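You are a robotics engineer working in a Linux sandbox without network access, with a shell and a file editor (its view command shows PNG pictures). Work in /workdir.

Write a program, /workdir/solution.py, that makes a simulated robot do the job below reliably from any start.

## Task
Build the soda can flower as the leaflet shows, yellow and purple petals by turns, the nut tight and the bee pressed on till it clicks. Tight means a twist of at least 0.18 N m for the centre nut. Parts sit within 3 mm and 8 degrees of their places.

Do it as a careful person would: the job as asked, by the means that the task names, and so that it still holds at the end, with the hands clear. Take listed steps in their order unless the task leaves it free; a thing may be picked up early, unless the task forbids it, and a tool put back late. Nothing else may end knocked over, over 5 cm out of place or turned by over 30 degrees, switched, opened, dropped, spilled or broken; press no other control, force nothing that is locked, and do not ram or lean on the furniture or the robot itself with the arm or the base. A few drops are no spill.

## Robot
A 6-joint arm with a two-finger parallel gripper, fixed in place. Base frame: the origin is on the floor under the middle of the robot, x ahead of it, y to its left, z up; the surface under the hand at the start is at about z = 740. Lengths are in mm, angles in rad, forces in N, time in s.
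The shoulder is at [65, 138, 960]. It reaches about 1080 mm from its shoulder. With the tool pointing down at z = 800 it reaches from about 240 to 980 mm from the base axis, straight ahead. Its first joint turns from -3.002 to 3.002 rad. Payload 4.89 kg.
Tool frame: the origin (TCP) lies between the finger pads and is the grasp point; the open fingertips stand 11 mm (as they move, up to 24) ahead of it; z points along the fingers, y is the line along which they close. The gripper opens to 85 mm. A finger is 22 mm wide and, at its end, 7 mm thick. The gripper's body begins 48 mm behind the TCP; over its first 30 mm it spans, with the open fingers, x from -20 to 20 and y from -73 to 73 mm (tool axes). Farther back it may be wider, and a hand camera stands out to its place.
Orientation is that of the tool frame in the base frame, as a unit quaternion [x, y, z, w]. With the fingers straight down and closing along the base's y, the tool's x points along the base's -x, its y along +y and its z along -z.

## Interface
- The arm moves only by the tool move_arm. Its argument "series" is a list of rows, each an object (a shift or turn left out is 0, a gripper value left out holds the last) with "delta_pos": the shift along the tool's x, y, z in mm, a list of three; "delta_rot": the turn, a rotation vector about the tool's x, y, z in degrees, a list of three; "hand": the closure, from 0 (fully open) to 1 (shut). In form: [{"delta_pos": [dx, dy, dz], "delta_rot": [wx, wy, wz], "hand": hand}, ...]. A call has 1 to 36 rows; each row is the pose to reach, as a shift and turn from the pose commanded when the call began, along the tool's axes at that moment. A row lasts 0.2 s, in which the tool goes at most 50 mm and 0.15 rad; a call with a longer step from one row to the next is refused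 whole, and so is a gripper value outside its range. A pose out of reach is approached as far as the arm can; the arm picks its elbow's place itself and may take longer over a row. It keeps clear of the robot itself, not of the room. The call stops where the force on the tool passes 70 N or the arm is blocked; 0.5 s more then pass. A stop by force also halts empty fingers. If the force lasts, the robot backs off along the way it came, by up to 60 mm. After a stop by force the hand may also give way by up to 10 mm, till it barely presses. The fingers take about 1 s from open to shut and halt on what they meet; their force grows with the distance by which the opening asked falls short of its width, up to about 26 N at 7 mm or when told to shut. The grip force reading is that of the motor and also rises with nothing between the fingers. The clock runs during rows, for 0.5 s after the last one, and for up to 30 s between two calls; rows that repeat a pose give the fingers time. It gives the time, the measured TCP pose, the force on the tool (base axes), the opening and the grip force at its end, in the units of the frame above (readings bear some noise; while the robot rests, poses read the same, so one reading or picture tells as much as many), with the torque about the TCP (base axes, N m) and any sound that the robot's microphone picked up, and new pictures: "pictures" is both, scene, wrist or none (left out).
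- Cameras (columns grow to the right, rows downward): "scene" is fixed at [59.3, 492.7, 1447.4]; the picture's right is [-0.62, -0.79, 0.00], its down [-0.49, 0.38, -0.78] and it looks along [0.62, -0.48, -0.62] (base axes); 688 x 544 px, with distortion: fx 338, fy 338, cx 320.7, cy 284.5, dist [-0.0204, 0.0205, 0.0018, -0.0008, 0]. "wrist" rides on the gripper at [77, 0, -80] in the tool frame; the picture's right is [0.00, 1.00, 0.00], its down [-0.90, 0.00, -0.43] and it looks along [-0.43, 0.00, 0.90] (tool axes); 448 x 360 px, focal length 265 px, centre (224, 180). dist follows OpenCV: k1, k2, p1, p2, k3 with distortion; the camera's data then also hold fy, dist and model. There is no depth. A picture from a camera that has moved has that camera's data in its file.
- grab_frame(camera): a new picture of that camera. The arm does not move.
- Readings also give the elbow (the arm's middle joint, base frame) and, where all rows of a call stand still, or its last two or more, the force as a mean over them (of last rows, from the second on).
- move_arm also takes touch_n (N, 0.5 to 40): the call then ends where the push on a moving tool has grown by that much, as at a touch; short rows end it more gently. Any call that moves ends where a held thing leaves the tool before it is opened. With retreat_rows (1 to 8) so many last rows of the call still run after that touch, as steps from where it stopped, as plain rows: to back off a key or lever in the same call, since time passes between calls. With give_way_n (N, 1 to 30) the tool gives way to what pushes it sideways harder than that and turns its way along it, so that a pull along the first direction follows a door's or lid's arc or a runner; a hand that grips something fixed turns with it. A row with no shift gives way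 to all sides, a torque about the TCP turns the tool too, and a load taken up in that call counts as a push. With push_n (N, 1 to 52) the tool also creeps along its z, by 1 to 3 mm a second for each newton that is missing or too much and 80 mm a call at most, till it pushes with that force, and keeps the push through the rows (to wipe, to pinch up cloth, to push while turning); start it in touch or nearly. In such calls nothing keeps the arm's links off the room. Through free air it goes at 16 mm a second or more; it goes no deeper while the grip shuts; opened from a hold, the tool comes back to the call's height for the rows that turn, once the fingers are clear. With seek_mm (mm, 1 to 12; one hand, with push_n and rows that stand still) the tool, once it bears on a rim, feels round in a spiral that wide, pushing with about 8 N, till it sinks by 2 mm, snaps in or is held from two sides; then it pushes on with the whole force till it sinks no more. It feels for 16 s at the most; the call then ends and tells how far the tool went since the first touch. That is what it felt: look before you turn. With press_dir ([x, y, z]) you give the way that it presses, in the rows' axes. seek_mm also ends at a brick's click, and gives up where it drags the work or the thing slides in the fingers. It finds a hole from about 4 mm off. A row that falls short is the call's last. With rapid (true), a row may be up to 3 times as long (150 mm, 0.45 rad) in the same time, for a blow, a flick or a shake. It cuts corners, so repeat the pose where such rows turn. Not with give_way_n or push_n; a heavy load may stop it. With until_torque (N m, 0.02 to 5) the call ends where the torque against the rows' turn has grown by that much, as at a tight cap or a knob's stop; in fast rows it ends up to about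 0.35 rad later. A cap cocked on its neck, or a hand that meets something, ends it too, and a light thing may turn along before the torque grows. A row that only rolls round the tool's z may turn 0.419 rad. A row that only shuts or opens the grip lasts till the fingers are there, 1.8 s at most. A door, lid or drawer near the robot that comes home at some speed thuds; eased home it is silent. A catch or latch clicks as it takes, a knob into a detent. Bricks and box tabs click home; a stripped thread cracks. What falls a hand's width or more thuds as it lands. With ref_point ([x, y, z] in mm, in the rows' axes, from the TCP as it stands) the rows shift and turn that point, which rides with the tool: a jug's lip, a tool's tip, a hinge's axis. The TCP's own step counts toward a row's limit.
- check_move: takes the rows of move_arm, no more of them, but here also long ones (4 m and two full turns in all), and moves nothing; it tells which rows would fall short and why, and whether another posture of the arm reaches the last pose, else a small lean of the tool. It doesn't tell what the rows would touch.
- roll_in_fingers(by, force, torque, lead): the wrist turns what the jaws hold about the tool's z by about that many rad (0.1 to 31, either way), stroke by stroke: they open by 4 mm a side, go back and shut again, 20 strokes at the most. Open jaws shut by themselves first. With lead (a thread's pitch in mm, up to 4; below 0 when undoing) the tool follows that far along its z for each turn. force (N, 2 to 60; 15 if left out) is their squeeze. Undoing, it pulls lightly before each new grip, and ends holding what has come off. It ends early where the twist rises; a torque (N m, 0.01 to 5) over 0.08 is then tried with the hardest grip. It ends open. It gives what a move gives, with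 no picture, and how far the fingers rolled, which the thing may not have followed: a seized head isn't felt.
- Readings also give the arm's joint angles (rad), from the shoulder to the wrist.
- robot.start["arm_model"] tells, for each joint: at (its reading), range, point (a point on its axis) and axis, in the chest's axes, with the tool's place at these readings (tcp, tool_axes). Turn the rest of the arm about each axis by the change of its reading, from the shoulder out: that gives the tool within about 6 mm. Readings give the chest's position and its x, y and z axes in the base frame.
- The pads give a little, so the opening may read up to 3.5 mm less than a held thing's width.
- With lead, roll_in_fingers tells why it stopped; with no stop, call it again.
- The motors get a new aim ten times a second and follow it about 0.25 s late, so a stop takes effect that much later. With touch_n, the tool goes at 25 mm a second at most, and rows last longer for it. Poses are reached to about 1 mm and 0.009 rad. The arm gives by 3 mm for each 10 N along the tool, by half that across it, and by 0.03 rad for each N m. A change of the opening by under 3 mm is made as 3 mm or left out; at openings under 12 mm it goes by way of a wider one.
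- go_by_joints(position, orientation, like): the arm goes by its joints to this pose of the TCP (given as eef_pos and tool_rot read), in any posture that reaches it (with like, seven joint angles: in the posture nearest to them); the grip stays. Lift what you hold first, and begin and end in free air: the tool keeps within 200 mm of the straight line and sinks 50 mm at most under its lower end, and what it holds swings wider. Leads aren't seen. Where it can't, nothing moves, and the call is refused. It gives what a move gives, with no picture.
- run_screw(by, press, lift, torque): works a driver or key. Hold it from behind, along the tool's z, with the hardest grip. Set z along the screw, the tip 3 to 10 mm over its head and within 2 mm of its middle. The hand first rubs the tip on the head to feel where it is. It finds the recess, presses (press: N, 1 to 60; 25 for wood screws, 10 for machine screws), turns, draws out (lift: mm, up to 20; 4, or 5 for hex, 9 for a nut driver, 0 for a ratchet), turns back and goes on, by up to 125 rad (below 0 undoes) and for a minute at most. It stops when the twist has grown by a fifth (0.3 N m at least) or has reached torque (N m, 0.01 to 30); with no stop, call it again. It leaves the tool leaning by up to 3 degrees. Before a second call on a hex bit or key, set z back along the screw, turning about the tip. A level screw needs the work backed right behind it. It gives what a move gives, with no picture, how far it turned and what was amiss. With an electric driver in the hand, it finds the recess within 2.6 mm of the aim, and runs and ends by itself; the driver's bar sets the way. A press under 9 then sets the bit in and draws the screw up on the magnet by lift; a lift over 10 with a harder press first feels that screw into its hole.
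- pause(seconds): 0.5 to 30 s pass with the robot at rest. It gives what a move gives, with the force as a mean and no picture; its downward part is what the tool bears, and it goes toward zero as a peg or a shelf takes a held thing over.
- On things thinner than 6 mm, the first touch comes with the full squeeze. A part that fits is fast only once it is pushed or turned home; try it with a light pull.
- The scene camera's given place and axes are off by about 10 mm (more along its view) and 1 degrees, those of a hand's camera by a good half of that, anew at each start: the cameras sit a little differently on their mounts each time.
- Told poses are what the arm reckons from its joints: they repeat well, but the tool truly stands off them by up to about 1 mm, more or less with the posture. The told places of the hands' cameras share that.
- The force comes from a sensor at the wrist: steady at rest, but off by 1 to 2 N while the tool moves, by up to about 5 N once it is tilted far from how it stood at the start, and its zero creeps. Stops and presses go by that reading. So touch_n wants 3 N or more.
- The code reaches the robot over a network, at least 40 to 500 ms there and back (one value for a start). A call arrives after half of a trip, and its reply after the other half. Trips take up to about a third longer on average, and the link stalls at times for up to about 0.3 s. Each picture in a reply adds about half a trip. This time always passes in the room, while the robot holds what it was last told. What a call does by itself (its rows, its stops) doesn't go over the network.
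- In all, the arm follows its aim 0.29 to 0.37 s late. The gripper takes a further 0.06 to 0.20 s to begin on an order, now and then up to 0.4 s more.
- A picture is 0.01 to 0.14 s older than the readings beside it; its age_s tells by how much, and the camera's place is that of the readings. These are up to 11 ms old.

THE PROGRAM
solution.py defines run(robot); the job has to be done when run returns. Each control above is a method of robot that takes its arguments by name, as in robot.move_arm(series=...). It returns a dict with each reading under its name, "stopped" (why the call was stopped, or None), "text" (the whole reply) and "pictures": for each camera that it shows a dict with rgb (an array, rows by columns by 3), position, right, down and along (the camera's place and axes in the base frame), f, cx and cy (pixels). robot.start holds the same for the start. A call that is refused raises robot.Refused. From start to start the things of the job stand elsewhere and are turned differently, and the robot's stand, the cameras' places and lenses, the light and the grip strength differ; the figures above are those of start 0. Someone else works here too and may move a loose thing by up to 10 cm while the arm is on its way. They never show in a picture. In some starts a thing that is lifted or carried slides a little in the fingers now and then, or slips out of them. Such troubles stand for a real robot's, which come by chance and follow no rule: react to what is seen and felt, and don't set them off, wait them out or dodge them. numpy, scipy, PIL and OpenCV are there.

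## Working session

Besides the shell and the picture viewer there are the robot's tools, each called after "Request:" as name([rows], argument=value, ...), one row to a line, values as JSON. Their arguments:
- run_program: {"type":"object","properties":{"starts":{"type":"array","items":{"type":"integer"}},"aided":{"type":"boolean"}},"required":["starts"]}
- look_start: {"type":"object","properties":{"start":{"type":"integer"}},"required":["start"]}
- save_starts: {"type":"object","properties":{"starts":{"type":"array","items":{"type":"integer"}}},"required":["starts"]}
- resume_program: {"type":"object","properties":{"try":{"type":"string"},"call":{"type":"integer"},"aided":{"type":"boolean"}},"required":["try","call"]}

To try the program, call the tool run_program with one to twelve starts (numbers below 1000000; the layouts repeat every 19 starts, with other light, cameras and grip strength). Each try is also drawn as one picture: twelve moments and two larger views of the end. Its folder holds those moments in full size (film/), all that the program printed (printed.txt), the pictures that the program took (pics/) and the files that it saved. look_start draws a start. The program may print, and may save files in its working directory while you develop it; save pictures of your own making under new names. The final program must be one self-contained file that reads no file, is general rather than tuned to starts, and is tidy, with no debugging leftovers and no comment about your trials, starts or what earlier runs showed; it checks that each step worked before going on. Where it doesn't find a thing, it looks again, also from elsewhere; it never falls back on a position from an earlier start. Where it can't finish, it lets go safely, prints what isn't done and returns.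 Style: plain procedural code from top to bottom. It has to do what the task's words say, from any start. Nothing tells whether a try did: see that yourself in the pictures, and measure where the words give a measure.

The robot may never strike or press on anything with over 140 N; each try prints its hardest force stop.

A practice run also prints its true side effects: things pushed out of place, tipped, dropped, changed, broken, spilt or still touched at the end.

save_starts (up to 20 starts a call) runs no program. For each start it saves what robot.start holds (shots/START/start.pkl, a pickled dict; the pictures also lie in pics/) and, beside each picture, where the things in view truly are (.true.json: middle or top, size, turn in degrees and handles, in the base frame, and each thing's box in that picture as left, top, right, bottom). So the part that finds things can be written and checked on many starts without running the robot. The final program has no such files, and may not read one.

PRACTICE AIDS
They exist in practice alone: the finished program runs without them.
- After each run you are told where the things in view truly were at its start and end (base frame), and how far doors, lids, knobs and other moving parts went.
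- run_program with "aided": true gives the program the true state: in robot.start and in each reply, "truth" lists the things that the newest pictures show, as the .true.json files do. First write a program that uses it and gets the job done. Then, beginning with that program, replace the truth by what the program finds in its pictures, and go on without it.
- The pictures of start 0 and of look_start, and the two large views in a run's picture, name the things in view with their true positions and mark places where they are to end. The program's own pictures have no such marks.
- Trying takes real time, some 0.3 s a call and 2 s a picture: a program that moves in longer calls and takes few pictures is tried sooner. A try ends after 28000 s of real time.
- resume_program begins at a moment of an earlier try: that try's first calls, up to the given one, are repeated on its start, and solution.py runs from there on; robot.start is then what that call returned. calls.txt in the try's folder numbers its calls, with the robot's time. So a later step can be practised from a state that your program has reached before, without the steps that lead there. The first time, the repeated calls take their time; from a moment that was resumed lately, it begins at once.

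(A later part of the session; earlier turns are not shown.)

```bash
cd /workdir && cat src/70_actions.py
```

```text
# ---------------------------------------------------------------- looking

SURVEY = ([(410, y, -12) for y in (280, 80, -120, -320, -520)] + [(570, y, -12) for y in (-520, -320, -120, 80, 280)]
          + [(690, 280, 3), (700, 80, 3), (700, -120, 3), (690, -320, 3), (660, -520, 8)])
EDGES = ([(270, y, 0.3) for y in (320, 110, -100, -310, -520)] + [(480, -700, -0.3), (760, -680, -0.7)]
         + [(1000, y, -0.7) for y in (-420, -120, 180)] + [(760, 420, -0.4), (480, 420, -0.2)])


def go(pose, gap=None, look=False):
    """Travels to the pose; gives the view from there if asked for."""
    if not travel(pose, gap, look):
        raise Setback("the arm found no way through")
    return take_view(state.reply) if look else None


def look_from(target, towards_eye, distance, gap=85):
    pose = viewpoint(target, towards_eye, distance, gap)
    return [take_view(state.reply)] if pose and travel(pose, gap, look=True) else []


def rise():
    """Draws the hand back and up, clear of all that is on the table."""
    move(backed(state.aim, 30), step=15)
    for _ in range(3):
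        if travel(within_reach((state.aim[0], downward(lean_and_yaw(*state.aim)[1])), 1060)):
            return
        feel(backed(state.aim, 50), force=6)
    feel(within_reach(state.aim, 1060), force=8)


def look_round():
    """Takes pictures of the whole table from above."""
    rise()
    replies = []
    for x, y, pitch in SURVEY:
        R = downward(0, pitch)
        if move((np.array([x, y, 1130.0]) - R @ CAMERA_AT, R), gap=85, look=True):
            replies.append(state.reply)
    if state.tint is None:
        state.tint = table_tint([reply["pictures"]["wrist"]["rgb"] for reply in replies[:10]])
    return [take_view(reply) for reply in replies]


def flower_spheres():
    return np.vstack([np.zeros((0, 4))] + [spheres_of(kind, shifted(pose, state.stand)) for kind, pose in state.built.values()])


def blank_out(view):
    """Marks as hidden what the flower covers in the view."""
    for sphere in flower_spheres():
        depth = (sphere[:3] - view.eye) @ view.axes[:, 2]
        if depth > 40:
            middle = [int(v) for v in project(view, sphere[:3])]
            cv2.circle(view.labels, middle, int(view.f * (sphere[3] + 5) / depth), HIDDEN, -1)
    return view


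def still_needed(kind):
    return NEEDED[kind] - sum(built == kind for built, _ in state.built.values())


def is_missing(kind):
    """Whether a part that could be of this kind is neither built in nor known to lie on the table."""
    def short_of(kinds):
        return sum(map(still_needed, kinds)) > sum(part.kind in kinds or TUMBLED.get(part.kind) == kinds for part in state.loose)

    return kind != "stand" and short_of(TUMBLED.get(kind, (kind,))) and (kind not in PETALS or short_of(PETALS))


def take_stock(views):
    """Finds the loose parts in the views."""
    for view in views:
        blank_out(view)
    state.loose = [part for kind in NEEDED if kind != "stand" and still_needed(kind) > 0
                   for part in find_parts(kind, views, SHAPES[kind].sure)[:still_needed(kind)]]


def is_new(part):
    return all(apart(a, b) > 16 for other in state.loose
               for a, b in [(part.pose[0], other.pose[0]), (middle_of(part.kind, part.pose), middle_of(other.kind, other.pose))])


def candidates(views, least):
    """The missing parts, upright or fallen over, that the views seem to show; the likeliest first."""
    parts = [part for kind in filter(is_missing, SHAPES) for part in find_parts(kind, views, least * SHAPES[kind].sure)]
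    return sorted(filter(is_new, parts), key=lambda part: -part.score / SHAPES[part.kind].sure)


def look_at(middle, away, within=50):
    """Looks closely at a place on the table from two sides; tells whether a missing part lies there."""
    close = [blank_out(view) for side in (-35, 35) for view in look_from(middle, UP + 0.7 * spoke(away + side), 180)]
    found = [part for part in candidates(close, 1) if apart(middle_of(part.kind, part.pose), middle) < within][:1]
    state.loose += found
    return bool(found)


def look_closer(views):
    """Looks closely at whatever may be a missing part."""
    for likely in candidates(views, 0.6)[:8]:
        if is_missing(likely.kind) and is_new(likely):
            look_at(middle_of(likely.kind, likely.pose), heading(likely.pose[1][:, 2]))


def complete_stock(views):
    """Searches for the parts that the views did not show: fallen over, at the table's edges or under the flower."""
    look_closer(views)
    if any(map(is_missing, SHAPES)):
        sights = [(np.array([x, y, TABLE_Z]), UP + lean * spoke(heading((x, y))), 370) for x, y, lean in EDGES]
        sights += [(state.stand + 90 * spoke(side), UP + 0.9 * spoke(side), 290) for side in range(30, 360, 60)]
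        views = views + [view for sight in sights for view in look_from(*sight)]
        take_stock(views)
        look_closer(views)


def get_bearings():
    """Maps the table, calibrates the camera and finds the stand and the parts."""
    views = look_round()
    for calibrated in (False, True):
        map_table(views)
        stands, hubs = (find_parts(kind, views, 0.3, 4 if calibrated else 1) for kind in ("stand", "hub"))
        if not stands or not hubs:
            raise Setback("the stand or the hub is not in sight")
        state.stand = level(stands[0].pose[0], TABLE_Z)
        take_stock(views)
        map_obstacles()
        if not calibrated:
            middle = hubs[0].pose[0] + HUB_THICK * UP
            close = [view for side in (-90, 0, 90)
                     for view in look_from(middle, UP - 0.45 * spoke(heading(middle) + side), 190)]
            for _ in range(3):
                used, error = calibrate(close + views_of(middle, views, 5), hubs[0])
            yaws = [heading(view.R[:, 0]) for view in used]
            if len(used) < 4 or error > 0.6 or np.linalg.norm(spoke(np.array(yaws)).mean(0)) > 0.92:
                raise Setback("the camera is not calibrated")
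            for view in views:
                place_camera(view, state.mount)
    complete_stock(views)
    map_obstacles()
    state.axis = arm_posture(state.stand + 200 * UP, downward())[0] + 18


def unblocked(outline, pose, spheres):
    """The outline without the points that the spheres hide from the eye."""
    centres = (spheres[:, :3] - pose[0]) @ pose[1]

    def seen(eye):
        points, tangents = outline(eye)
        offsets = centres - points[:, None]
        along = (offsets * unit(eye - points)[:, None]).sum(2)
        free = ~((along > spheres[:, 3]) & ((offsets ** 2).sum(2) - along ** 2 < spheres[:, 3] ** 2)).any(1)
        return points[free], tangents[free]

    return seen


def in_the_way(view):
    """Spheres round all that may hide a part of the flower in this view."""
    held = [spheres_of(state.load.kind, compose((view.p, view.R), state.load.held))] if state.load else []
    return np.vstack([flower_spheres(), *held])


def edge_share(outline, pose, views):
    """How much of the outline lies on edges in the views, at this very pose."""
    return fit_pose(outline, pose, views, [0.3] * 6, reaches=(1.5,))[0]


def track_stand(views):
    """Follows the pot and its stem; tells whether the views, and the newest by itself, show them."""
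    guess = state.stand, np.eye(3)
    outline = unblocked(lambda eye: joined(stand_outline(eye), stem_outline(eye)), guess, in_the_way(views[0]))
    share, pose = fit_pose(outline, guess, views, [3, 3, 0.3, 0.01, 0.01, 0.01])
    if min(share, edge_share(outline, pose, views[-1:])) < 0.3:
        return False
    state.stand = level(pose[0], TABLE_Z)
    return True


def set_hub(pose, colours):
    """Notes where the hub is, and the petals in its slots."""
    state.stand = level(pose[0], TABLE_Z)
    hub = (pose[0][2] - TABLE_Z) * UP, attitude(heading(pose[1][:, 0]))
    state.built = {name: entry for name, entry in state.built.items() if name not in range(10)}
    state.built["hub"] = "hub", hub
    state.built.update({index: (colour, slot_pose(index, hub)) for index, colour in colours.items()})


def track_hub(views):
    """Follows the hub on the stem, and the petals with it; tells whether the views show it."""
    colours = {index: state.built[index][0] for index in range(10) if index in state.built}
    free = [index for index in range(10) if index not in colours]
    p, R = hub_pose()
    spheres = in_the_way(views[-1])
    spheres = spheres[spheres[:, 2] > p[2] + 9]
    fits = []
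    for yaw in (0, -4, 4, -8, 8, -12, 12, -16, 16):
        guess = p, turn([0, 0, yaw]) @ R
        outline = unblocked(lambda eye: hub_outline(eye, free), guess, spheres)
        share, pose = fit_pose(outline, guess, views, [3, 3, 0.8, 0.3, 0.3, 3], reaches=(5, 3, 2, 1.5))
        fits.append((share * slot_match(pose, views), pose))
    score, pose = max(fits, key=lambda fit: fit[0])
    if score > 0.33:
        outline = unblocked(lambda eye: raised_hub_outline(eye, free), pose, spheres)
        _, pose = fit_pose(outline, pose, list(map(without_wood, views)), [1, 1, 0.8, 0.3, 0.3, 1.5], reaches=(2, 1.5, 1.5))
        set_hub(pose, colours)
    return score > 0.33


def count_petals(views):
    """Reads from the views which slots hold which petals; yellow ones count as the even slots."""
    hub, colours = hub_pose(), {}
    for index in range(10):
        seats = [compose(slot_pose(index, hub), (z * UP, attitude(0, pitch))) for z, pitch in ((0, 4), (5, 11))]
        score, colour = max((pose_match(SHAPES[colour].marks[:2], seat, views), colour) for colour in PETALS for seat in seats)
        if score > 0.55:
            colours[index] = colour
    if sum(colour != PETALS[index % 2] for index, colour in colours.items()) > len(colours) / 2:
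        hub, colours = (hub[0], hub[1] @ attitude(36)), {(index - 1) % 10: colour for index, colour in colours.items()}
    set_hub(hub, colours)


def stray_petal(views):
    """The pose of a petal that lies on the flower, if the views show one: first its knob is sought, then its blade."""
    spheres, hub = flower_spheres(), hub_pose()
    taken = np.array([hub[0]] + [slot_pose(index, hub)[0] for index in range(10) if index in state.built])[:, :2]
    spots = hub[0] + np.array([(x, y, z) for x in range(-64, 65, 2) for y in range(-64, 65, 2) for z in range(20, 43, 2)])
    spots = spots[((cdist(spots, spheres[:, :3]) - spheres[:, 3]).min(1) > 2.5) & (cdist(spots[:, :2], taken).min(1) > 10)]
    browns = colour_match([(4.5 * np.vstack([np.eye(3), -np.eye(3)]), "brown black")], spots, np.eye(3)[None], views)
    turns = np.array([attitude(yaw, pitch, roll) for yaw in range(0, 360, 6) for pitch in range(-62, 25, 8) for roll in range(-170, 180, 20)])
    fits = []
    while len(fits) < 100 and browns.max() > 0.6:
        distances = np.linalg.norm(spots - spots[browns.argmax()], axis=1)
        feet = spots[(distances < 8) & (browns > browns.max() - 0.1)].mean(0) - KNOB_HEIGHT / 2 * turns[:, :, 2]
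        likely = np.argsort(-edge_match(blade_edges(np.arange(16, 66, 5.0)), feet, turns, views))[:33]
        fits += [fit_pose(whole_petal_outline, (feet[index], turns[index]), views, [2, 2, 2, 5, 5, 5]) for index in likely]
        browns = browns * (distances > 8)
    fits = [fit for fit in fits if fit[0] > 0.55 and cdist([fit[1][0][:2]], taken).min() > 8]
    return max(fits, key=lambda fit: fit[0])[1] if fits else None


def crooked_petals(views):
    """The poses of the petals that stand too high or askew in their slots."""
    crooked = []
    for index in [index for index in range(10) if index in state.built]:
        seat = slot_pose(index, hub_pose())
        guesses = [compose(seat, (z * UP, attitude(0, pitch))) for z, pitch in ((0, 2), (4, 10), (2, -6))]
        share, pose = max((fit_pose(petal_outline, guess, views, [0.5, 0.5, 2, 1.5, 4, 2], seat[1]) for guess in guesses), key=lambda fit: fit[0])
        if share > 0.6 and (pose[0][2] - seat[0][2] > 2.8 or swing(pose[1], seat[1]) > 7.5):
            crooked.append(pose)
    return crooked


def is_seated(name, views):
    """Whether the views show a part of the stack at its place on the stem."""
    kind, pose = state.built[name]
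    shape, (p, R) = SHAPES[kind], shifted(pose, state.stand)
    guesses = [(p, attitude(yaw) @ R) for yaw in ((0, -8, 8, -16, 16, -24, 24) if shape.period else (0,))]
    share, pose = max((fit_pose(shape.outline, guess, views, [0.5, 0.5, 1.5, 0.5, 0.5, 4]) for guess in guesses), key=lambda fit: fit[0])
    return share > 0.35 and abs(pose[0][2] - p[2]) < 3.5 and pose_match(shape.marks[:1], pose, views) > 0.25


def track_flower(views):
    return track_hub(views) if "hub" in state.built else track_stand(views)


def stem_top(view):
    """Where the stem's end is, by a view from above and by what stands round it."""
    share, pose = fit_pose(stem_outline, (state.stand, np.eye(3)), [view], [1, 1, 0.01, 0.01, 0.01, 0.01], reaches=(3, 2, 1.5))
    seen = share > 0.55 and apart(pose[0], state.stand) < 2
    return level((pose[0] + state.stand) / 2 if seen else state.stand, STEM_TOP)


def find_flower():
    """Looks for the stand, or the hub once it is on, from two sides; gives the views."""
    kind = "hub" if "hub" in state.built else "stand"
    height, distance, marks = (894, 190, SHAPES[kind].marks[::2]) if kind == "hub" else (850, 250, SHAPES[kind].marks)
    for _ in range(3):
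        views = [view for side in (-50, 50)
                 for view in look_from(level(state.stand, height), UP - 0.5 * spoke(heading(state.stand) + side), distance)]
        if views and track_flower(views):
            if kind == "hub":
                count_petals(views)
            return views
        wide = look_from(level(state.stand, height), UP - 0.3 * spoke(heading(state.stand)), 310)
        foot = hub_pose()[0] if kind == "hub" else state.stand
        guesses = [(foot + [x, y, 0], np.eye(3)) for x in range(-130, 131, 5) for y in range(-130, 131, 5)]
        if wide:
            state.stand = level(search_pose(marks, guesses, wide, [3, 3, 0, 0, 0, 0])[1][0], TABLE_Z)
    raise Setback("the " + kind + " is not to be found")


def recheck(part, views):
    """Measures a loose part anew in close views; one that was found again after a doubt is doubted less."""
    shape, views = SHAPES[part.kind], list(map(blank_out, views))
    guesses = part.pose, search_pose(shape.marks, [part.pose], views, spread_of(part.kind, 2.3, 3))[1]
    score, pose = max((measure_part(part.kind, guess, views) for guess in guesses), key=lambda fit: fit[0])
    newest = max(pose_match(shape.marks, pose, views[-1:]) / 0.5, edge_share(shape.outline, pose, views[-1:]) / 0.35)
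    if min(score / (0.72 * shape.sure), newest) < 0.7 ** failures_near(part.pose, 10):
        state.failed.append(part.pose)
        raise Setback("the " + part.kind + " is not where it was")
    part.score, part.pose = score, pose


def check_hold(part, view):
    """Measures how the part sits in the fingers, unless an earlier view showed that better and it has not slid since."""
< truncated lines 305-348 >
...ind in TUMBLED else side
        views += look_from(middle_of(part.kind, part.pose), UP + 0.8 * side, 170)
    tool = compose(part.pose, grip)
    wide = 60 if shape.play and clearance(backed(tool, 60), 60, scenery(part)) > 0 else shape.opening
    views.append(go(backed(tool, 60), wide, look=True))
    recheck(part, views)
    grip = grip_pose(part, places)
    go(backed(compose(part.pose, grip), 60), shape.opening)
    state.failed.append(compose(part.pose, grip))
    if not move(backed(compose(part.pose, grip), 22), step=20, look=True):
        raise Setback("the hand met something over the " + part.kind)
    recheck(part, views + [take_view(state.reply)])
    take_hold(part, grip)


def take_hold(part, grip):
    """Comes down on the part from just above, grips it and lifts it."""
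    shape, tool = SHAPES[part.kind], compose(part.pose, grip)
    if not feel(tool) and np.linalg.norm(tool_pose()[0] - tool[0]) > 2:
        raise Setback("the fingers met something at the " + part.kind)
    gap = set_gap(48 if part.kind == "dome" else 0)
    if gap < 0.5 or abs(gap - shape.width) > 2.5:
        set_gap(shape.opening)
        raise Setback("the fingers missed the " + part.kind)
    state.failed.pop()
    p, R = compose(inverse(tool_pose()), part.pose)
    part.held = part.gripped = p - [0, p[1] - inverse(grip)[0][1], 0], R
    part.clearness = 0.3
    state.loose = [other for other in state.loose if other is not part]
    state.load = part
    out = part.pose[1][:, 2] if part.kind in PETALS else UP
    if not (move(shifted(state.aim, 16 * out), step=5) and move(within_reach(state.aim, state.aim[0][2] + 30), step=15)):
        raise Setback("the " + part.kind + " did not come along")


def holding_at(pose):
    """The tool pose that holds the load at this pose."""
    return compose(pose, inverse(state.load.held))


def imbalance(index):
    """How lopsided the hub is loaded with one more petal in this slot."""
    return np.linalg.norm(sum(spoke(36 * slot) for slot in range(10) if slot == index or slot in state.built))


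def best_place(places, height, drawback=lambda name: 0.0):
    """Of the named poses the one that the hand reaches with most ease."""
    spheres = scenery()
    options = []
    for name, pose in places:
        last = arm_posture(*holding_at(shifted(pose, height * UP)))[1]
        options.append((abs(last - arm_posture(*state.aim)[1]) / 30 + abs(last) / 60 + 30 * drawback(name), (name, pose)))
    place, _ = roomiest(options, lambda place: place_room(state.load.kind, holding_at(shifted(place[1], height * UP)), spheres))
    if place is None:
        raise Setback("there is no room to place the " + state.load.kind)
    return place


def let_go(gap, clear):
    """Opens the fingers and draws them straight back."""
    set_gap(gap)
    state.load = None
    return move(backed(state.aim, clear), step=8, look=True)


def find_again(middle, away, within):
    if not look_at(middle, away, within):
        raise Setback("a part is not where it was left")


def put_down():
    """Sets the load on the table, the right way up if the hand can hold it so, and looks how it lies."""
    part = state.load
    pose = resting_place(part)
    if pose is None:
        raise Stuck("there is no room to set the " + part.kind + " down")
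    state.failed.append(pose)
    go(holding_at(shifted(pose, 40 * UP)))
    go(holding_at(shifted(pose, 14 * UP)))
    state.failed.pop()
    feel(holding_at(pose), step=3)
    let_go(SHAPES[part.kind].opening, 40)
    middle = middle_of(part.kind, pose)
    find_again(level(middle, TABLE_Z + 10), heading(-middle), 60)


def lift_away(petal):
    """Takes a petal from a cramped place and sets it down in the open."""
    shape, grip = SHAPES[petal.kind], grip_pose(petal, None)
    state.failed.append(compose(petal.pose, grip))
    view = go(backed(compose(petal.pose, grip), 40), shape.opening, look=True)
    if edge_share(shape.outline, petal.pose, [view]) < 0.25:
        raise Setback("the petal is not where it was")
    take_hold(petal, grip)
    put_down()


def clear_flower():
    """Looks at the flower from all round, and takes off any petal that has jumped out of its slot and lies on it."""
    for _ in range(5):
        if not any(map(is_missing, PETALS)):
            return
        views = find_flower()
        views += [view for side in (110, 180, -110, 0)
                  for view in look_from(level(state.stand, 900), UP - 0.6 * spoke(heading(state.stand) + side), 180)]
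        count_petals(views)
        pose = stray_petal(views)
        if pose is None:
            return
        lift_away(SimpleNamespace(kind=PETALS[0] if pose[1][2, 2] > 0.55 else "petal on edge", pose=pose))


def push_out(part):
    """Slides a part that cannot be gripped where it lies into the open, with shut fingers."""
    push = choose_push(part)
    if push is None:
        raise Setback("the " + part.kind + " cannot be reached where it lies")
    tool, stroke = push
    state.failed.append(tool)
    go(backed(tool, 70), 0)
    if feel(tool):
        feel(shifted(tool, stroke), force=7)
        move(shifted(state.aim, -6 * unit(stroke)), step=6)
    move(backed(state.aim, 30), step=10)
    state.loose = [other for other in state.loose if other is not part]
    middle = level(part.pose[0] + stroke - 12 * unit(stroke), TABLE_Z + 10)
    find_again(middle, heading(middle - state.stand), 110)


def shift_part(part):
    """Brings a part to a better place on the table, or turns it the right way up."""
    state.shifts += 1
    if state.shifts > 24:
        raise Stuck("the " + part.kind + " does not come to lie well")
    if choose_grip(part)[0]:
        pick_up(part)
        put_down()
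        return
    if part.kind == "petal on its side":
        part.kind = "petal on edge"
    if choose_grip(part)[0]:
        lift_away(part)
    else:
        push_out(part)


def show_load(pose):
    """Holds the load at this pose and measures how it sits in the fingers; gives the view."""
    part = state.load
    go(holding_at(pose))
    run_poses([state.aim], look=True)
    if abs(finger_gap() - SHAPES[part.kind].width) > 2.5:
        raise Setback("the " + part.kind + " has slipped in the fingers")
    view = take_view(state.reply)
    check_hold(part, view)
    return view


def line_up(pose, earlier=()):
    """Holds the load at this pose and measures it and the flower, in this view and the earlier ones."""
    views = [*earlier, show_load(pose)]
    if not track_flower(views):
        raise Setback("the flower is not where it was")
    return views


def hole_miss(hole, goal):
    """How far the held part's hole, at this height in it, is off the goal."""
    error = compose(compose(tool_pose(), state.load.held), (hole * UP, np.eye(3)))[0] - goal
    return error, np.hypot(error[0], error[1]) / 0.25


def thread(part, seat, lowest=892.0):
    """Leads the held part down the stem until it is at its seat, the TCP is at its lowest or it meets something."""
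    _, (_, R) = best_place(places_for(part.kind), 0)
    ahead, aside = (unit(level(holding_at((UP, R))[1][:, axis], 0)) for axis in (0, 1))
    hole = DOME_HOLE if part.kind == "dome" else 0.0
    back = 62 if part.kind in ("leaves", "calyx", "hub") else 40
    for offset in (0 * ahead, 1.2 * ahead, -1.2 * ahead, aside, -aside, 2.4 * ahead, -2.4 * ahead):
        top = stem_top(line_up((level(state.stand, STEM_TOP + 22) - back * ahead, R))[0]) + offset
        move(holding_at((top + 14 * UP, R)))
        height = 2.5 + hover(holding_at((top + (2.5 - hole) * UP, R)), lambda: hole_miss(hole, top + 2.5 * UP))[2]
        feel(shifted(state.aim, -(height + 6) * UP), step=3, force=7)
        if compose(tool_pose(), part.held)[0][2] + hole < STEM_TOP - 4:
            feel(holding_at((level(top, max(TABLE_Z + seat, lowest - part.held[0][2])), R)), force=6)
            return R
        move(holding_at((top + 14 * UP, R)), step=5)
    raise Setback("the " + part.kind + " did not go onto the stem")


def stack_ring(part, name, seat):
    """Slides a spacer, a collar, the hub or the dome down the stem; the fingers stay above the petals' knobs."""
    R = thread(part, seat + 1.5, 933.5 if name == "dome" else 892)
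    state.built[name] = part.kind, (seat * UP, R)
    let_go(SHAPES[part.kind].width + (6 if name == "dome" else 12), STEM_TOP + 35 - state.aim[0][2])
    if not (is_seated(name, [take_view(state.reply)]) or any(is_seated(name, [view]) for view in find_flower())):
        del state.built[name]
        raise Setback("the " + part.kind + " is not at its place on the stem")


def touch_stem(R):
    """Sets the held petal's tab on the stem's end, unless the bee is on; gives the TCP's height there."""
    top = level(hub_pose()[0], STEM_TOP - TAB[2])
    expected = holding_at((top, R))[0][2]
    if "bee" in state.built:
        return expected
    move(holding_at((top + 8 * UP, R)), step=20)
    feel(holding_at((top - 6 * UP, R)), step=3)
    heights = []
    for _ in range(2):
        run_poses([shifted(state.aim, -0.8 * UP)] * 2)
        heights.append(tool_pose()[0][2])
    move(holding_at((top + 8 * UP, R)), step=4)
    if abs(np.mean(heights) - expected) > 3:
        raise Setback("the petal's tab did not meet the stem where it should")
    return np.mean(heights)


def tab_offset(view, index, touched):
    """Where the view shows the held tab's end, in the axes of its slot.

    One view does not tell how far off the tab is; the height at which it touched the stem does.
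    """
    p, R = guess = hub_pose()
    free, spheres = [slot for slot in range(10) if slot not in state.built], in_the_way(view)
    outline = unblocked(lambda eye: hub_outline(eye, free), guess, spheres[spheres[:, 2] > p[2] + 9])
    share, hub = fit_pose(outline, guess, [view], [2, 2, 0.3, 0.05, 0.05, 3])
    if share < 0.3:
        raise Setback("the flower is not where it was")
    mouth, axes = slot_pose(index, hub)
    p, R = compose((view.p, view.R), state.load.held)
    near_edge = np.array([(x, np.sign((view.eye - p) @ R[:, 1]) * TAB[1], TAB[2]) for x in np.linspace(-3, 3, 13)])
    pixel = project(view, p + R @ TAB_END) + [0, brightening(view, p + near_edge @ R.T) - 0.1]
    return (on_level(view, pixel, mouth[2] + view.p[2] - touched + STEM_OVER_HUB) - mouth) @ axes


def tab_miss(index, touched):
    """How far the held tab's end is off its place just over the slot."""
    error = tab_offset(take_view(state.reply), index, touched) - TAB_AIM
    return slot_pose(index, hub_pose())[1] @ error, max(abs(error) / (0.18, 0.15, 0.7))


def size_up(petal):
    """Measures the held petal and the hub from several sides; gives the free slot of its colour that it is to go into."""
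    index, seat = best_place(places_for(petal.kind), 0, imbalance)
    for angle in (0, -50, 50, 180):
        pose = shifted(seat, 55 * spoke(36 * index + angle + heading(hub_pose()[1][:, 0])) + 62 * UP)
        if petal.clearness < 0.75 and place_room(petal.kind, holding_at(pose), scenery()) > 5:
            show_load(pose)
    views, across = [], seat[1][:, 1]
    for shift in (45 * UP + 22 * across, 45 * UP - 22 * across, 62 * UP):
        views = line_up(shifted(slot_pose(index, hub_pose()), shift), views)
    if petal.clearness < 0.4 or np.linalg.norm(petal.held[0] - petal.gripped[0]) > 3.5:
        raise Setback("the " + petal.kind + " petal has slid in the fingers")
    return index


def set_petal(petal):
    """Lowers the held petal's tab into a slot without touching the hub, which would shake out the others."""
    for _ in range(4):
        index = size_up(petal)
        seat = slot_pose(index, hub_pose())
        touched = touch_stem(seat[1])
        p, R = holding_at(shifted(seat, seat[1] @ TAB_AIM))
        move((level(p, touched + 8), R), step=20)
        hover((level(p, touched - STEM_OVER_HUB + TAB_AIM[2]), R), lambda: tab_miss(index, touched), look=True)
        if not has_shifted(petal, take_view(state.reply)):
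            break
        move(shifted(state.aim, 20 * UP), step=5)
        petal.clearness = 0.3
    else:
        raise Setback("the " + petal.kind + " petal does not sit still in the fingers")
    mouth = touched - STEM_OVER_HUB
    if not (sink(mouth - np.array([0.6, 2.5, 3.8, 5.1]), 1.7) and sink(mouth - np.array([7.2, 9.3, 11.3]), 3)):
        move(shifted(state.aim, 20 * UP), step=3)
        raise Setback("the " + petal.kind + " petal did not go into its slot")
    if tool_pose()[0][2] > mouth + TAB[2] + 1:
        sink([state.aim[0][2] - 0.6], 3)
    state.built[index] = petal.kind, shifted(slot_pose(index, hub_pose()), -state.stand)
    let_go(18.5, 30)


def screw_nut(part):
    """Runs the nut down the thread until it is tight."""
    thread(part, SEATS["nut"])
    state.built["nut"] = "nut", (SEATS["nut"] * UP, np.eye(3))
    state.load = None
    slide = part.held[0][2] - part.gripped[0][2]
    if slide > 1.5:
        set_gap(36)
        feel(backed(state.aim, -slide), step=2)
    for _ in range(6):
        reply = take_reply(state.robot.roll_in_fingers(by=20, force=20, torque=0.22, lead=1.25))
        on_nut = finger_gap() > SHAPES["nut"].width
        tight = on_nut and "rose to the torque" in (reply["stopped"] or "")
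        if tight or not on_nut:
            break
    move(backed(state.aim, 45), step=10, look=True)
    if not (tight and (is_seated("nut", [take_view(state.reply)]) or is_seated("nut", find_flower()))):
        del state.built["nut"]
        raise Stuck("the nut is not down on the dome" if tight else "the nut does not get tight")


def press_petal(pose):
    """Presses on a petal's knob with shut fingers; the hub has to be clamped by the nut."""
    top, spheres = pose[0] + KNOB_HEIGHT * pose[1][:, 2], scenery()
    tools = [(top + (fingertip(0) + 12) * UP, downward(heading(pose[1][:, 0]) + side)) for side in (90, 270, 0, 180)]
    tool, _ = roomiest([(abs(arm_posture(*tool)[1]) / 60, tool) for tool in tools], lambda tool: clearance(tool, 0, spheres))
    if tool:
        go(shifted(tool, 40 * UP), 0)
        feel(shifted(tool, -22 * UP), force=5)
        move(shifted(tool, 40 * UP), step=10)


def straighten_petals():
    """Presses home the petals that stand crooked; tells whether all sit well then."""
    for _ in range(3):
        crooked = crooked_petals(find_flower())
        if not crooked:
            return True
        for pose in crooked:
            press_petal(pose)
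    return False


def press_bee(part):
    """Presses the bee's cap onto the stem's end until it clicks."""
    clicks = state.clicks
    R = thread(part, SEATS["bee"])
    for _ in range(16):
        if state.clicks == clicks and abs(state.reply["wrist_force"][2]) < 48:
            move(shifted(state.aim, -2 * UP), step=2)
    if state.clicks == clicks:
        move(shifted(state.aim, 40 * UP), step=5)
        raise Setback("the bee did not click")
    state.built["bee"] = "bee", (SEATS["bee"] * UP, R)
    let_go(SHAPES["bee"].opening, 45)
```

```bash
cd /workdir && sed -n 300,352p src/70_actions.py; cat src/80_run.py src/10_head.py
```

```text
    part.score, part.pose = score, pose


def check_hold(part, view):
    """Measures how the part sits in the fingers, unless an earlier view showed that better and it has not slid since."""
    shape, view = SHAPES[part.kind], in_hand(view)
    if part.kind in PETALS:
        outline, spread, view = held_petal_outline, [0.5, 0.3, 0.4, 0.7, 1.5, 3], without_wood(view)
    else:
        outline, spread = shape.outline, [1.5, 0.3, 0.7, 0.3, 1.5, 3 if shape.period else 0.01]
    (p, R), fits = part.gripped, []
    for slide in (0, 2.5, 4.5, 6.5):
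        for yaw in (0, -5, 5, -10, 10) if shape.period and part.kind != "bee" else (0,):
            share, pose = fit_pose(outline, (p + slide * UP, R @ attitude(yaw)), [view], spread)
            fits.append((share - 0.005 * abs(yaw) - 0.08 * (slide > 0) - 0.06 * (pose[0][0] - p[0]) ** 2, share, pose))
    _, share, pose = max(fits, key=lambda fit: fit[0])
    if share > part.clearness or share > 0.6 and differs(pose, part.held):
        part.held, part.clearness = pose, share


def differs(a, b):
    return np.linalg.norm(a[0] - b[0]) > 1.2 or swing(a[1], b[1]) > 2.5


def has_shifted(petal, view):
    """Whether the view shows that the held petal has turned or slid since it was measured."""
    (p, R), view, fits = petal.held, without_wood(in_hand(view)), []
    for slide, yaw in [(0, yaw) for yaw in (0, -3, 3, -6, 6, -10, 10)] + [(2.5, 0), (5, 0)]:
        share, pose = fit_pose(petal_top_outline, (p + slide * UP, R @ attitude(yaw)), [view], [0.3, 0.1, 0.2, 0.2, 0.3, 3])
        fits.append((share - 0.1 * (slide > 0), pose))
    return differs(max(fits, key=lambda fit: fit[0])[1], petal.held)


# ---------------------------------------------------------------- handling

def grip_pose(part, places):
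    grip, _ = choose_grip(part, places)
    if grip is None:
        raise Setback("the " + part.kind + " cannot be gripped where it lies")
    return grip


def pick_up(part, places=None):
    """Looks closely at the part, grips it and lifts it."""
    shape, views = SHAPES[part.kind], []
    grip = grip_pose(part, places)
    if shape.play or part.kind in TUMBLED:
        side = part.pose[1][:, 1] * np.sign((state.aim[0] - part.pose[0]) @ part.pose[1][:, 1])
        side = spoke(heading(part.pose[1][:, 2]) + 35) if part.kind in TUMBLED else side
        views += look_from(middle_of(part.kind, part.pose), UP + 0.8 * side, 170)
    tool = compose(part.pose, grip)
    wide = 60 if shape.play and clearance(backed(tool, 60), 60, scenery(part)) > 0 else shape.opening
    views.append(go(backed(tool, 60), wide, look=True))
# ---------------------------------------------------------------- the job

def steps_left():
    """The names and kinds of the parts that the leaflet still asks for, in its order."""
    steps = [("hub" if kind == "hub" else kind + str(seat), kind) for kind, seat in STACK]
    steps += [(index, colour) for first, colour in enumerate(PETALS) for index in range(first, 10, 2)]
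    steps += [(kind, kind) for kind in SEATS]
    return [step for step in steps if step[0] not in state.built]


def gets_covered(part):
    """Whether the finished flower would be in the way of taking this part."""
    if part.kind not in (*PETALS, *SEATS) or apart(part.pose[0], state.stand) > 230 or len(steps_left()) < 4:
        return False
    return choose_grip(part, None, whole_flower())[1] > min(choose_grip(part)[1], 150) + 14


def tidy_up():
    """Stands tumbled parts up, and moves parts that lie too near the stand."""
    while True:
        tumbled = sorted((part for part in state.loose if part.kind in TUMBLED), key=lambda part: choose_grip(part)[1])
        part = tumbled[0] if tumbled else next(filter(gets_covered, state.loose), None)
        if part is None or not tumbled and state.shifts > 12:
            return
        shift_part(part)


def do_step(name, kind):
    """Builds in one part of this kind, or first lays it so that it can be."""
    parts = [part for part in state.loose if part.kind == kind]
    if not parts:
        raise Setback("no " + kind + " is in sight")
    places = places_for(kind)
    part = min(parts, key=lambda part: min(choose_grip(part, places)[1], 200) + 0.01 * apart(part.pose[0], state.stand))
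    grip, _ = choose_grip(part, places)
    if grip is None or kind in PETALS and failures_near(compose(part.pose, grip), 15):
        shift_part(part)
        tidy_up()
        return
    pick_up(part, places)
    if kind in PETALS:
        set_petal(part)
    elif kind == "nut":
        screw_nut(part)
    elif kind == "bee":
        press_bee(part)
    else:
        stack_ring(part, name, SEATS["dome"] if kind == "dome" else STACK[len(state.built)][1])
    if "nut" in state.built:
        state.straight = straighten_petals()
    elif "hub" in state.built:
        find_flower()


def free_the_hand():
    """Sets down what is still in the hand."""
    if state.load and finger_gap() > SHAPES[state.load.kind].width / 2:
        rise()
        put_down()
    state.load = None


def look_afresh():
    """Finds the flower and all loose parts."""
    if state.axis is None:
        get_bearings()
        find_flower()
    else:
        views = look_round()
        find_flower()
        take_stock(views)
        complete_stock(views)
        if "hub" in state.built:
            clear_flower()


def build():
    """Does the leaflet's steps; after a setback it looks round and goes on from what it sees."""
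    setbacks, lost = [], True
    while lost or steps_left():
        try:
            if lost:
                free_the_hand()
                look_afresh()
                tidy_up()
                lost = False
            else:
                do_step(*steps_left()[0])
        except Setback as setback:
            print("Setback:", setback)
            lost = True
            setbacks.append((len(state.built), str(setback)))
            if len(setbacks) > 20 or setbacks.count(setbacks[-1]) > 3:
                raise Stuck(setback)


def run(robot):
    state.robot, state.shoulder = robot, np.array(robot.start["chest position"]) + [60, 0, 0]
    state.mount, state.tint, state.axis, state.stand, state.obstacles = np.zeros(6), None, None, 0 * UP, cKDTree([0 * UP])
    state.built, state.loose, state.load, state.failed = {}, [], None, []
    state.clicks, state.shifts, state.straight = 0, 0, False
    take_reply(robot.start)
    try:
        build()
        print("The flower is built." if state.straight else "Not done: a petal stands crooked in its slot.")
    except (Stuck, robot.Refused) as trouble:
        print("Stopped because", trouble)
        print("Not done:", ", ".join(kind for _, kind in steps_left()) or "the last check")
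    try:
        free_the_hand()
    except (Stuck, Setback, robot.Refused) as trouble:
        print("On letting go:", trouble)
    rise()
"""Builds the soda can flower with one arm and its wrist camera.

Lengths are in mm, angles in degrees unless a name says otherwise. A pose is a
pair (position, rotation matrix) in the base frame.
"""
from types import SimpleNamespace

import cv2
import numpy as np
from scipy.ndimage import gaussian_filter
from scipy.optimize import least_squares
from scipy.spatial import cKDTree
from scipy.spatial.distance import cdist
from scipy.spatial.transform import Rotation
```

```bash
cd /workdir && cat src/20_motion.py src/x_dev.py; cat s.sh
```

```text
# ---------------------------------------------------------------- geometry

UP = np.array([0.0, 0.0, 1.0])
TOOL_DOWN = np.diag([-1.0, 1.0, -1.0])
CAMERA_AT = np.array([77.0, 0.0, -80.0])
CAMERA_AXES = np.array([[0.0, 1.0, 0.0], [-0.9028, 0.0, -0.43], [-0.43, 0.0, 0.9028]]).T

state = SimpleNamespace()


class Stuck(Exception):
    """The job cannot go on."""


class Setback(Exception):
    """A step did not work, or a thing is not where it was; a new look round may help."""


def unit(v):
    return v / (np.linalg.norm(v, axis=-1, keepdims=True) + 1e-12)


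def wrap(angle, period=360.0):
    return (angle + period / 2) % period - period / 2


def turn(vector):
    """Rotation matrix of a rotation vector in degrees."""
    return Rotation.from_rotvec(np.radians(vector)).as_matrix()


def heading(v):
    return np.degrees(np.arctan2(v[1], v[0]))


def spoke(angle):
    """Level unit vectors at these headings."""
    a = np.radians(angle)
    return np.stack([np.cos(a), np.sin(a), 0.0 * a], -1)


def angle_between(a, b):
    return np.degrees(np.arccos(np.clip(unit(a) @ unit(b), -1, 1)))


def level(point, z):
    return np.array([point[0], point[1], z], float)


def apart(a, b):
    return np.hypot(a[0] - b[0], a[1] - b[1])


def attitude(yaw, pitch=0.0, roll=0.0):
    return turn([0, 0, yaw]) @ turn([0, pitch, 0]) @ turn([roll, 0, 0])


def compose(outer, inner):
    return outer[0] + outer[1] @ inner[0], outer[1] @ inner[1]


def inverse(pose):
    return -pose[1].T @ pose[0], pose[1].T


def shifted(pose, shift):
    return pose[0] + shift, pose[1]


def backed(pose, distance):
    """The tool pose drawn back along its fingers."""
    return shifted(pose, -distance * pose[1][:, 2])


def swing(a, b):
    """The angle between two orientations."""
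    return np.degrees(np.arccos(np.clip((np.trace(a.T @ b) - 1) / 2, -1, 1)))


def downward(yaw=0.0, pitch=0.0):
    """Tool pointing down; its camera looks along the heading yaw, raised by pitch."""
    return attitude(yaw, -pitch) @ TOOL_DOWN


def fingertip(gap):
    """How far the fingertips stand ahead of the TCP at this opening."""
    return np.interp(gap, [0, 14, 26, 43, 60, 85], [24.0, 24.1, 23.7, 22.2, 19.0, 11.0])


# ---------------------------------------------------------------- arm

def arm_posture(p, R):
    """First and last joint angle, spare reach (none if the arm would meet itself), and points along the wrist and forearm."""
    centre = p - 242 * R[:, 2]
    out = centre - state.shoulder
    first = heading(out) - np.degrees(np.arcsin(min(1.0, 133.5 / np.hypot(out[0], out[1]))))
    side = spoke(first + 90)
    inward = unit(np.cross(side, R[:, 2]))
    last = np.degrees(np.arctan2(np.cross(inward, R[:, 0]) @ R[:, 2], inward @ R[:, 0]))
    knuckle = centre + 100 * inward
    forearm_end = knuckle - 133.5 * side
    span = np.linalg.norm(forearm_end - state.shoulder)
    links = np.array([centre, knuckle, knuckle - 70 * side, forearm_end])
    folded = min(span, np.hypot(out[0], out[1])) < 190 or abs(R[:, 2] @ side) > 0.87
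    return first, last, -np.inf if folded else 812 - span, links


def lean_and_yaw(p, R):
    """Splits an orientation into a lean from the vertical and a yaw that the last joint can follow."""
    axis = np.cross(-UP, R[:, 2])
    lean = unit(axis) * angle_between(-UP, R[:, 2])
    yaw = heading((turn(-lean) @ R @ TOOL_DOWN)[:, 0])
    first, last, _, _ = arm_posture(p, R)
    return lean, first - last + wrap(yaw - first + last)


def poses_between(start, end, step=45.0):
    (p0, R0), (p1, R1) = start, end
    lean0, yaw0 = lean_and_yaw(p0, R0)
    lean1, yaw1 = lean_and_yaw(p1, R1)
    sweep = np.linalg.norm(lean1 - lean0) + abs(yaw1 - yaw0)
    count = int(max(1, np.ceil(np.linalg.norm(p1 - p0) / step), np.ceil(sweep / 7.8)))
    return [(p0 + s * (p1 - p0), turn(lean0 + s * (lean1 - lean0)) @ downward(yaw0 + s * (yaw1 - yaw0)))
            for s in np.arange(1, count + 1) / count]


def tool_pose():
    return np.array(state.reply["eef_pos"], float), Rotation.from_quat(state.reply["tool_rot"]).as_matrix()


def finger_gap():
    return state.reply["finger_gap"]


def take_reply(reply, aim=None):
    """Keeps the reply and follows the commanded pose, which the rows are counted from."""
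    state.reply = reply
    state.clicks += any(line.startswith("heard") and ("snap" in line or "click" in line) for line in reply["text"].splitlines())
    p, R = tool_pose()
    if aim is None or reply["stopped"] or np.linalg.norm(p - aim[0]) > 2.5:
        state.aim = (p, R)
    else:
        drift = Rotation.from_matrix(R @ aim[1].T).as_rotvec(degrees=True)
        state.aim = (aim[0] + 0.3 * (p - aim[0]), turn(0.3 * drift) @ aim[1])
    return reply


def run_poses(poses, gap=None, look=False, **options):
    """Drives through the poses; tells whether the arm got to the end."""
    for begin in range(0, len(poses), 36):
        p0, R0 = state.aim
        part = poses[begin:begin + 36]
        rows = [{"delta_pos": (R0.T @ (p - p0)).tolist(),
                 "delta_rot": Rotation.from_matrix(R0.T @ R).as_rotvec(degrees=True).tolist()} for p, R in part]
        if gap is not None:
            for row in rows:
                row["hand"] = float(np.clip(1 - gap / 85, 0, 1))
        pictures = "wrist" if look and begin + 36 >= len(poses) else "none"
        reply = take_reply(state.robot.move_arm(series=rows, pictures=pictures, **options), part[-1])
        if state.load and "left the tool" in (reply["stopped"] or ""):
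            kind, state.load = state.load.kind, None
            raise Setback("the " + kind + " slipped out of the fingers")
        if reply["stopped"] or np.linalg.norm(tool_pose()[0] - part[-1][0]) > 8:
            return False
    return True


def move(pose, step=45.0, **options):
    """Straight move of the TCP."""
    poses = poses_between(state.aim, pose, step)
    return run_poses(poses + poses[-1:], **options)


def feel(pose, step=4.5, force=4):
    """Slow straight move that ends at a touch; tells whether it met nothing."""
    return run_poses(poses_between(state.aim, pose, step), touch_n=force)


def hover(pose, miss, look=False):
    """Comes to rest at the tool pose; miss gives the error that is left, and its ratio to what is allowed.

    The joints stick, so the tool comes down the same way again and again until it stands true.
    """
    side = spoke(heading(pose[0]) + 45)
    move(shifted(pose, 6 * UP), step=12)
    correction = -6 * UP
    for attempt in range(24):
        run_poses([shifted(state.aim, correction + shift) for shift in (6 * UP + 4.5 * side, 6 * UP, 3 * UP, 0, 0, 0)], look=look)
        error, ratio = miss()
        if ratio < 1 + attempt / 18:
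            break
        correction = -error * max(0.25, 0.8 / (1 + attempt))
    return error


def sink(heights, force):
    """Goes straight down by way of these heights; tells whether it got there with less than this force."""
    rest = np.array(state.reply["wrist_force"])
    for z in heights:
        run_poses([(level(state.aim[0], z), state.aim[1])] * 2)
        if np.linalg.norm(state.reply["wrist_force"] - rest) > force:
            return False
    return True


def set_gap(gap, look=False):
    run_poses([state.aim], gap=gap, look=look)
    return finger_gap()




# ---- development wrapper
import pickle as _pk, time as _tm, os as _os, copy as _cp, traceback as _tb
_L = SimpleNamespace(n=0, fit=0, f=None, truth={})
def _log(*a):
    if _L.f is None: _L.f = open('log.txt', 'w')
    print(*a, file=_L.f, flush=True)
def _r(v, d=1): return '(' + ' '.join(('%.' + str(d) + 'f') % x for x in np.ravel(v)) + ')'
def _ypr(R): return Rotation.from_matrix(R).as_euler('ZYX', degrees=True)
def _ps(pose): return _r(pose[0]) + _r(_ypr(pose[1]))
class _Robot:
    def __init__(s, r): s.r = r; s.start = r.start; s.Refused = r.Refused
    def __getattr__(s, name):
        def call(**k):
            rep = getattr(s.r, name)(**k); _L.n += 1
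            heard = [l for l in rep['text'].split('\n') if l.startswith('heard')]
            st = (rep['stopped'] or '')[:110]
            if st.startswith('the force on the tool changed'): st = 'TOUCH'
            R = Rotation.from_quat(rep['tool_rot']).as_matrix() @ TOOL_DOWN
            _log('    #%d %.0fs' % (_L.n, rep['time_s']), name[:4], 'T' if 'touch_n' in k else '', _r(rep['eef_pos']), _r(_ypr(R), 0), 'F', _r(rep['wrist_force']), 'g', rep['finger_gap'], 'PIC' if rep.get('pictures') else '', st, *heard)
            if rep.get('pictures'):
                q = dict(rep); q['pictures'] = {'wrist': dict(rep['pictures']['wrist'])}
                q['pictures']['wrist']['rgb'] = cv2.imencode('.png', q['pictures']['wrist']['rgb'])[1]
                q['mount'], q['tint'] = state.mount, state.tint
                _pk.dump(q, open('r%03d.pkl' % _L.n, 'wb'))
            _L.last = rep
            return rep
        return call
def _wrap(name, before=None, after=None):
    f = globals()[name]
    def g(*a, **k):
        if before: before(*a, **k)
        out = f(*a, **k)
        if after: after(out, *a, **k)
        return out
    globals()[name] = g
def _tv(out, reply): out.n = _L.n if reply is _L.last else -1; out.truth = reply.get('truth', [])
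_wrap('take_view', after=_tv)
def _near(views, p):
    T = [t for v in views for t in getattr(v, 'truth', [])]
    if not T: return ''
    t = min(T, key=lambda t: np.linalg.norm(np.array(t['centre']) - p))
    return 'truth %s %s yaw %s tilt %s' % (t['name'][:8], _r(t['centre']), t.get('yaw'), t.get('tilt')) if np.linalg.norm(np.array(t['centre']) - p) < 60 else ''
def _fp(out, outline, guess, views, *a, **k):
    _L.last_fit = out; _L.best = max(getattr(_L, 'best', 0), out[0])
    if getattr(_L, 'quiet', 0): return
    _pk.dump([(v.n, project(v, visible_outline(outline, out[1], v)[0])) for v in views], open('f%03d_%d.pkl' % (_L.n, _L.fit), 'wb')); _L.fit += 1
    _log('   fit%d' % (_L.fit - 1), 'share %.2f' % out[0], _ps(out[1]), 'moved', _r(out[1][0] - guess[0]), _r(Rotation.from_matrix(out[1][1] @ guess[1].T).as_rotvec(degrees=True)))
_wrap('fit_pose', after=_fp)
def _q(d):
    def f(*a, **k): _L.quiet = getattr(_L, 'quiet', 0) + d
    return f
for _n in ('find_parts', 'calibrate', 'track_hub', 'check_hold', 'tab_offset'): _wrap(_n, _q(1), _q(-1))
_wrap('calibrate', after=lambda out, *a: _log('  calib', len(out[0]), round(out[1], 2), _r(state.mount, 2)))
_wrap('take_stock', after=lambda out, *a: _log('  stock', *['%s%s%.2f' % (p.kind[:3], _r(p.pose[0], 0), p.score) for p in state.loose]))
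_wrap('recheck', after=lambda out, part, views: _log('  recheck %.2f' % part.score, _near(views, middle_of(part.kind, part.pose))))
_wrap('check_hold', lambda part, v: setattr(_L, 'best', 0) or part.clearness == 0.3 and _log('  held before', _ps((part.gripped[0], TOOL_DOWN @ part.gripped[1]))), lambda out, part, v: _log('  held after ', _ps((part.held[0], TOOL_DOWN @ part.held[1])), '%.2f %.2f' % (_L.best, part.clearness)))
_wrap('measure_part', after=lambda out, kind, pose, views: kind in TUMBLED and not getattr(_L, 'quiet', 0) and _log('  measure', kind, '%.2f' % out[0], _ps(out[1])))
_wrap('look_closer', after=lambda out, v: _log('  closer', *['%s%s%.2f' % (p.kind, _ps(p.pose), p.score) for p in state.loose if p.kind in TUMBLED], 'missing', list(filter(is_missing, SHAPES))))
_wrap('resting_place', after=lambda out, part: _log('  resting', out and _ps(out)))
_wrap('count_petals', after=lambda out, v: _log('  slots', ''.join(state.built[i][0][0] if i in state.built else '.' for i in range(10))))
_wrap('stem_top', after=lambda out, v: _log('  stem', _r(out - state.stand)))
_wrap('track_flower', after=lambda out, views: _log('  track', out, _ps(hub_pose()) if 'hub' in state.built else _r(state.stand), _near(views, level(state.stand, 890 if 'hub' in state.built else 837))))
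_wrap('tab_offset', after=lambda out, *a: _log('  tab', _r(out, 2), '%.2f' % _L.last_fit[0], _ps(_L.last_fit[1])))
_wrap('touch_stem', after=lambda out, *a: _log('  touched %.2f' % out, 'predicted %.2f' % (STEM_TOP - (state.aim[1] @ (state.load.held[0] + state.load.held[1] @ TAB_END))[2])))
_wrap('is_seated', _q(1), lambda out, name, v: (_q(-1)(), _log('  seated', name, out)))
_wrap('has_shifted', _q(1), lambda out, *a: (_q(-1)(), _log('  shifted', out)))
_wrap('stray_petal', _q(1), lambda out, *a: (_q(-1)(), _log('  stray', out and _ps(out))))
_wrap('edge_share', _q(1), _q(-1))
_wrap('crooked_petals', _q(1), lambda out, v: (_q(-1)(), _log('  crooked', *map(_ps, out))))
_wrap('look_at', after=lambda out, m, *a: _log('  look_at', _r(m), out and state.loose[-1].kind + _ps(state.loose[-1].pose) + '%.2f' % state.loose[-1].score))
def _ck():
    _pk.dump({k: v for k, v in vars(state).items() if k not in ('robot', 'reply')}, open('ck%03d.pkl' % _L.n, 'wb'))
_wrap('do_step', lambda name, kind: (_log('STEP', name, kind, '#%d' % _L.n), _ck()))
_wrap('shift_part', lambda part: (_log('SHIFT', part.kind, _ps(part.pose), '#%d' % _L.n), _ck()))
_wrap('pick_up', lambda part, *a: _log(' pick', part.kind, _ps(part.pose)))
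for _n in ('look_closer', 'put_down', 'push_out', 'lift_away', 'clear_flower', 'press_petal', 'look_afresh', 'tidy_up', 'find_flower', 'thread', 'set_petal', 'let_go'): _wrap(_n, lambda *a, _n=_n: _log(' ' + _n))
_print = print
def print(*a, **k):
    _print(*a, **k)
    if 'file' not in k: _log('PRINT', *a)
_run = run
def run(robot):
    try: _run(_Robot(robot))
    except Exception: _log(_tb.format_exc()); _print(_tb.format_exc()[-600:])
    _print('calls', _L.n, 'time', _L.last['time_s'])
#!/bin/bash
# s.sh RUN/START from to : log lines between calls
awk -v a=$2 -v b=$3 '/^    #/{n=substr($1,2)+0} n>=a&&n<=b' /workdir/runs/${1/\//_start}/log.txt | grep -v "fit[0-9]" | sed 's/truth.*//' | cut -c1-${4:-125}; echo
```

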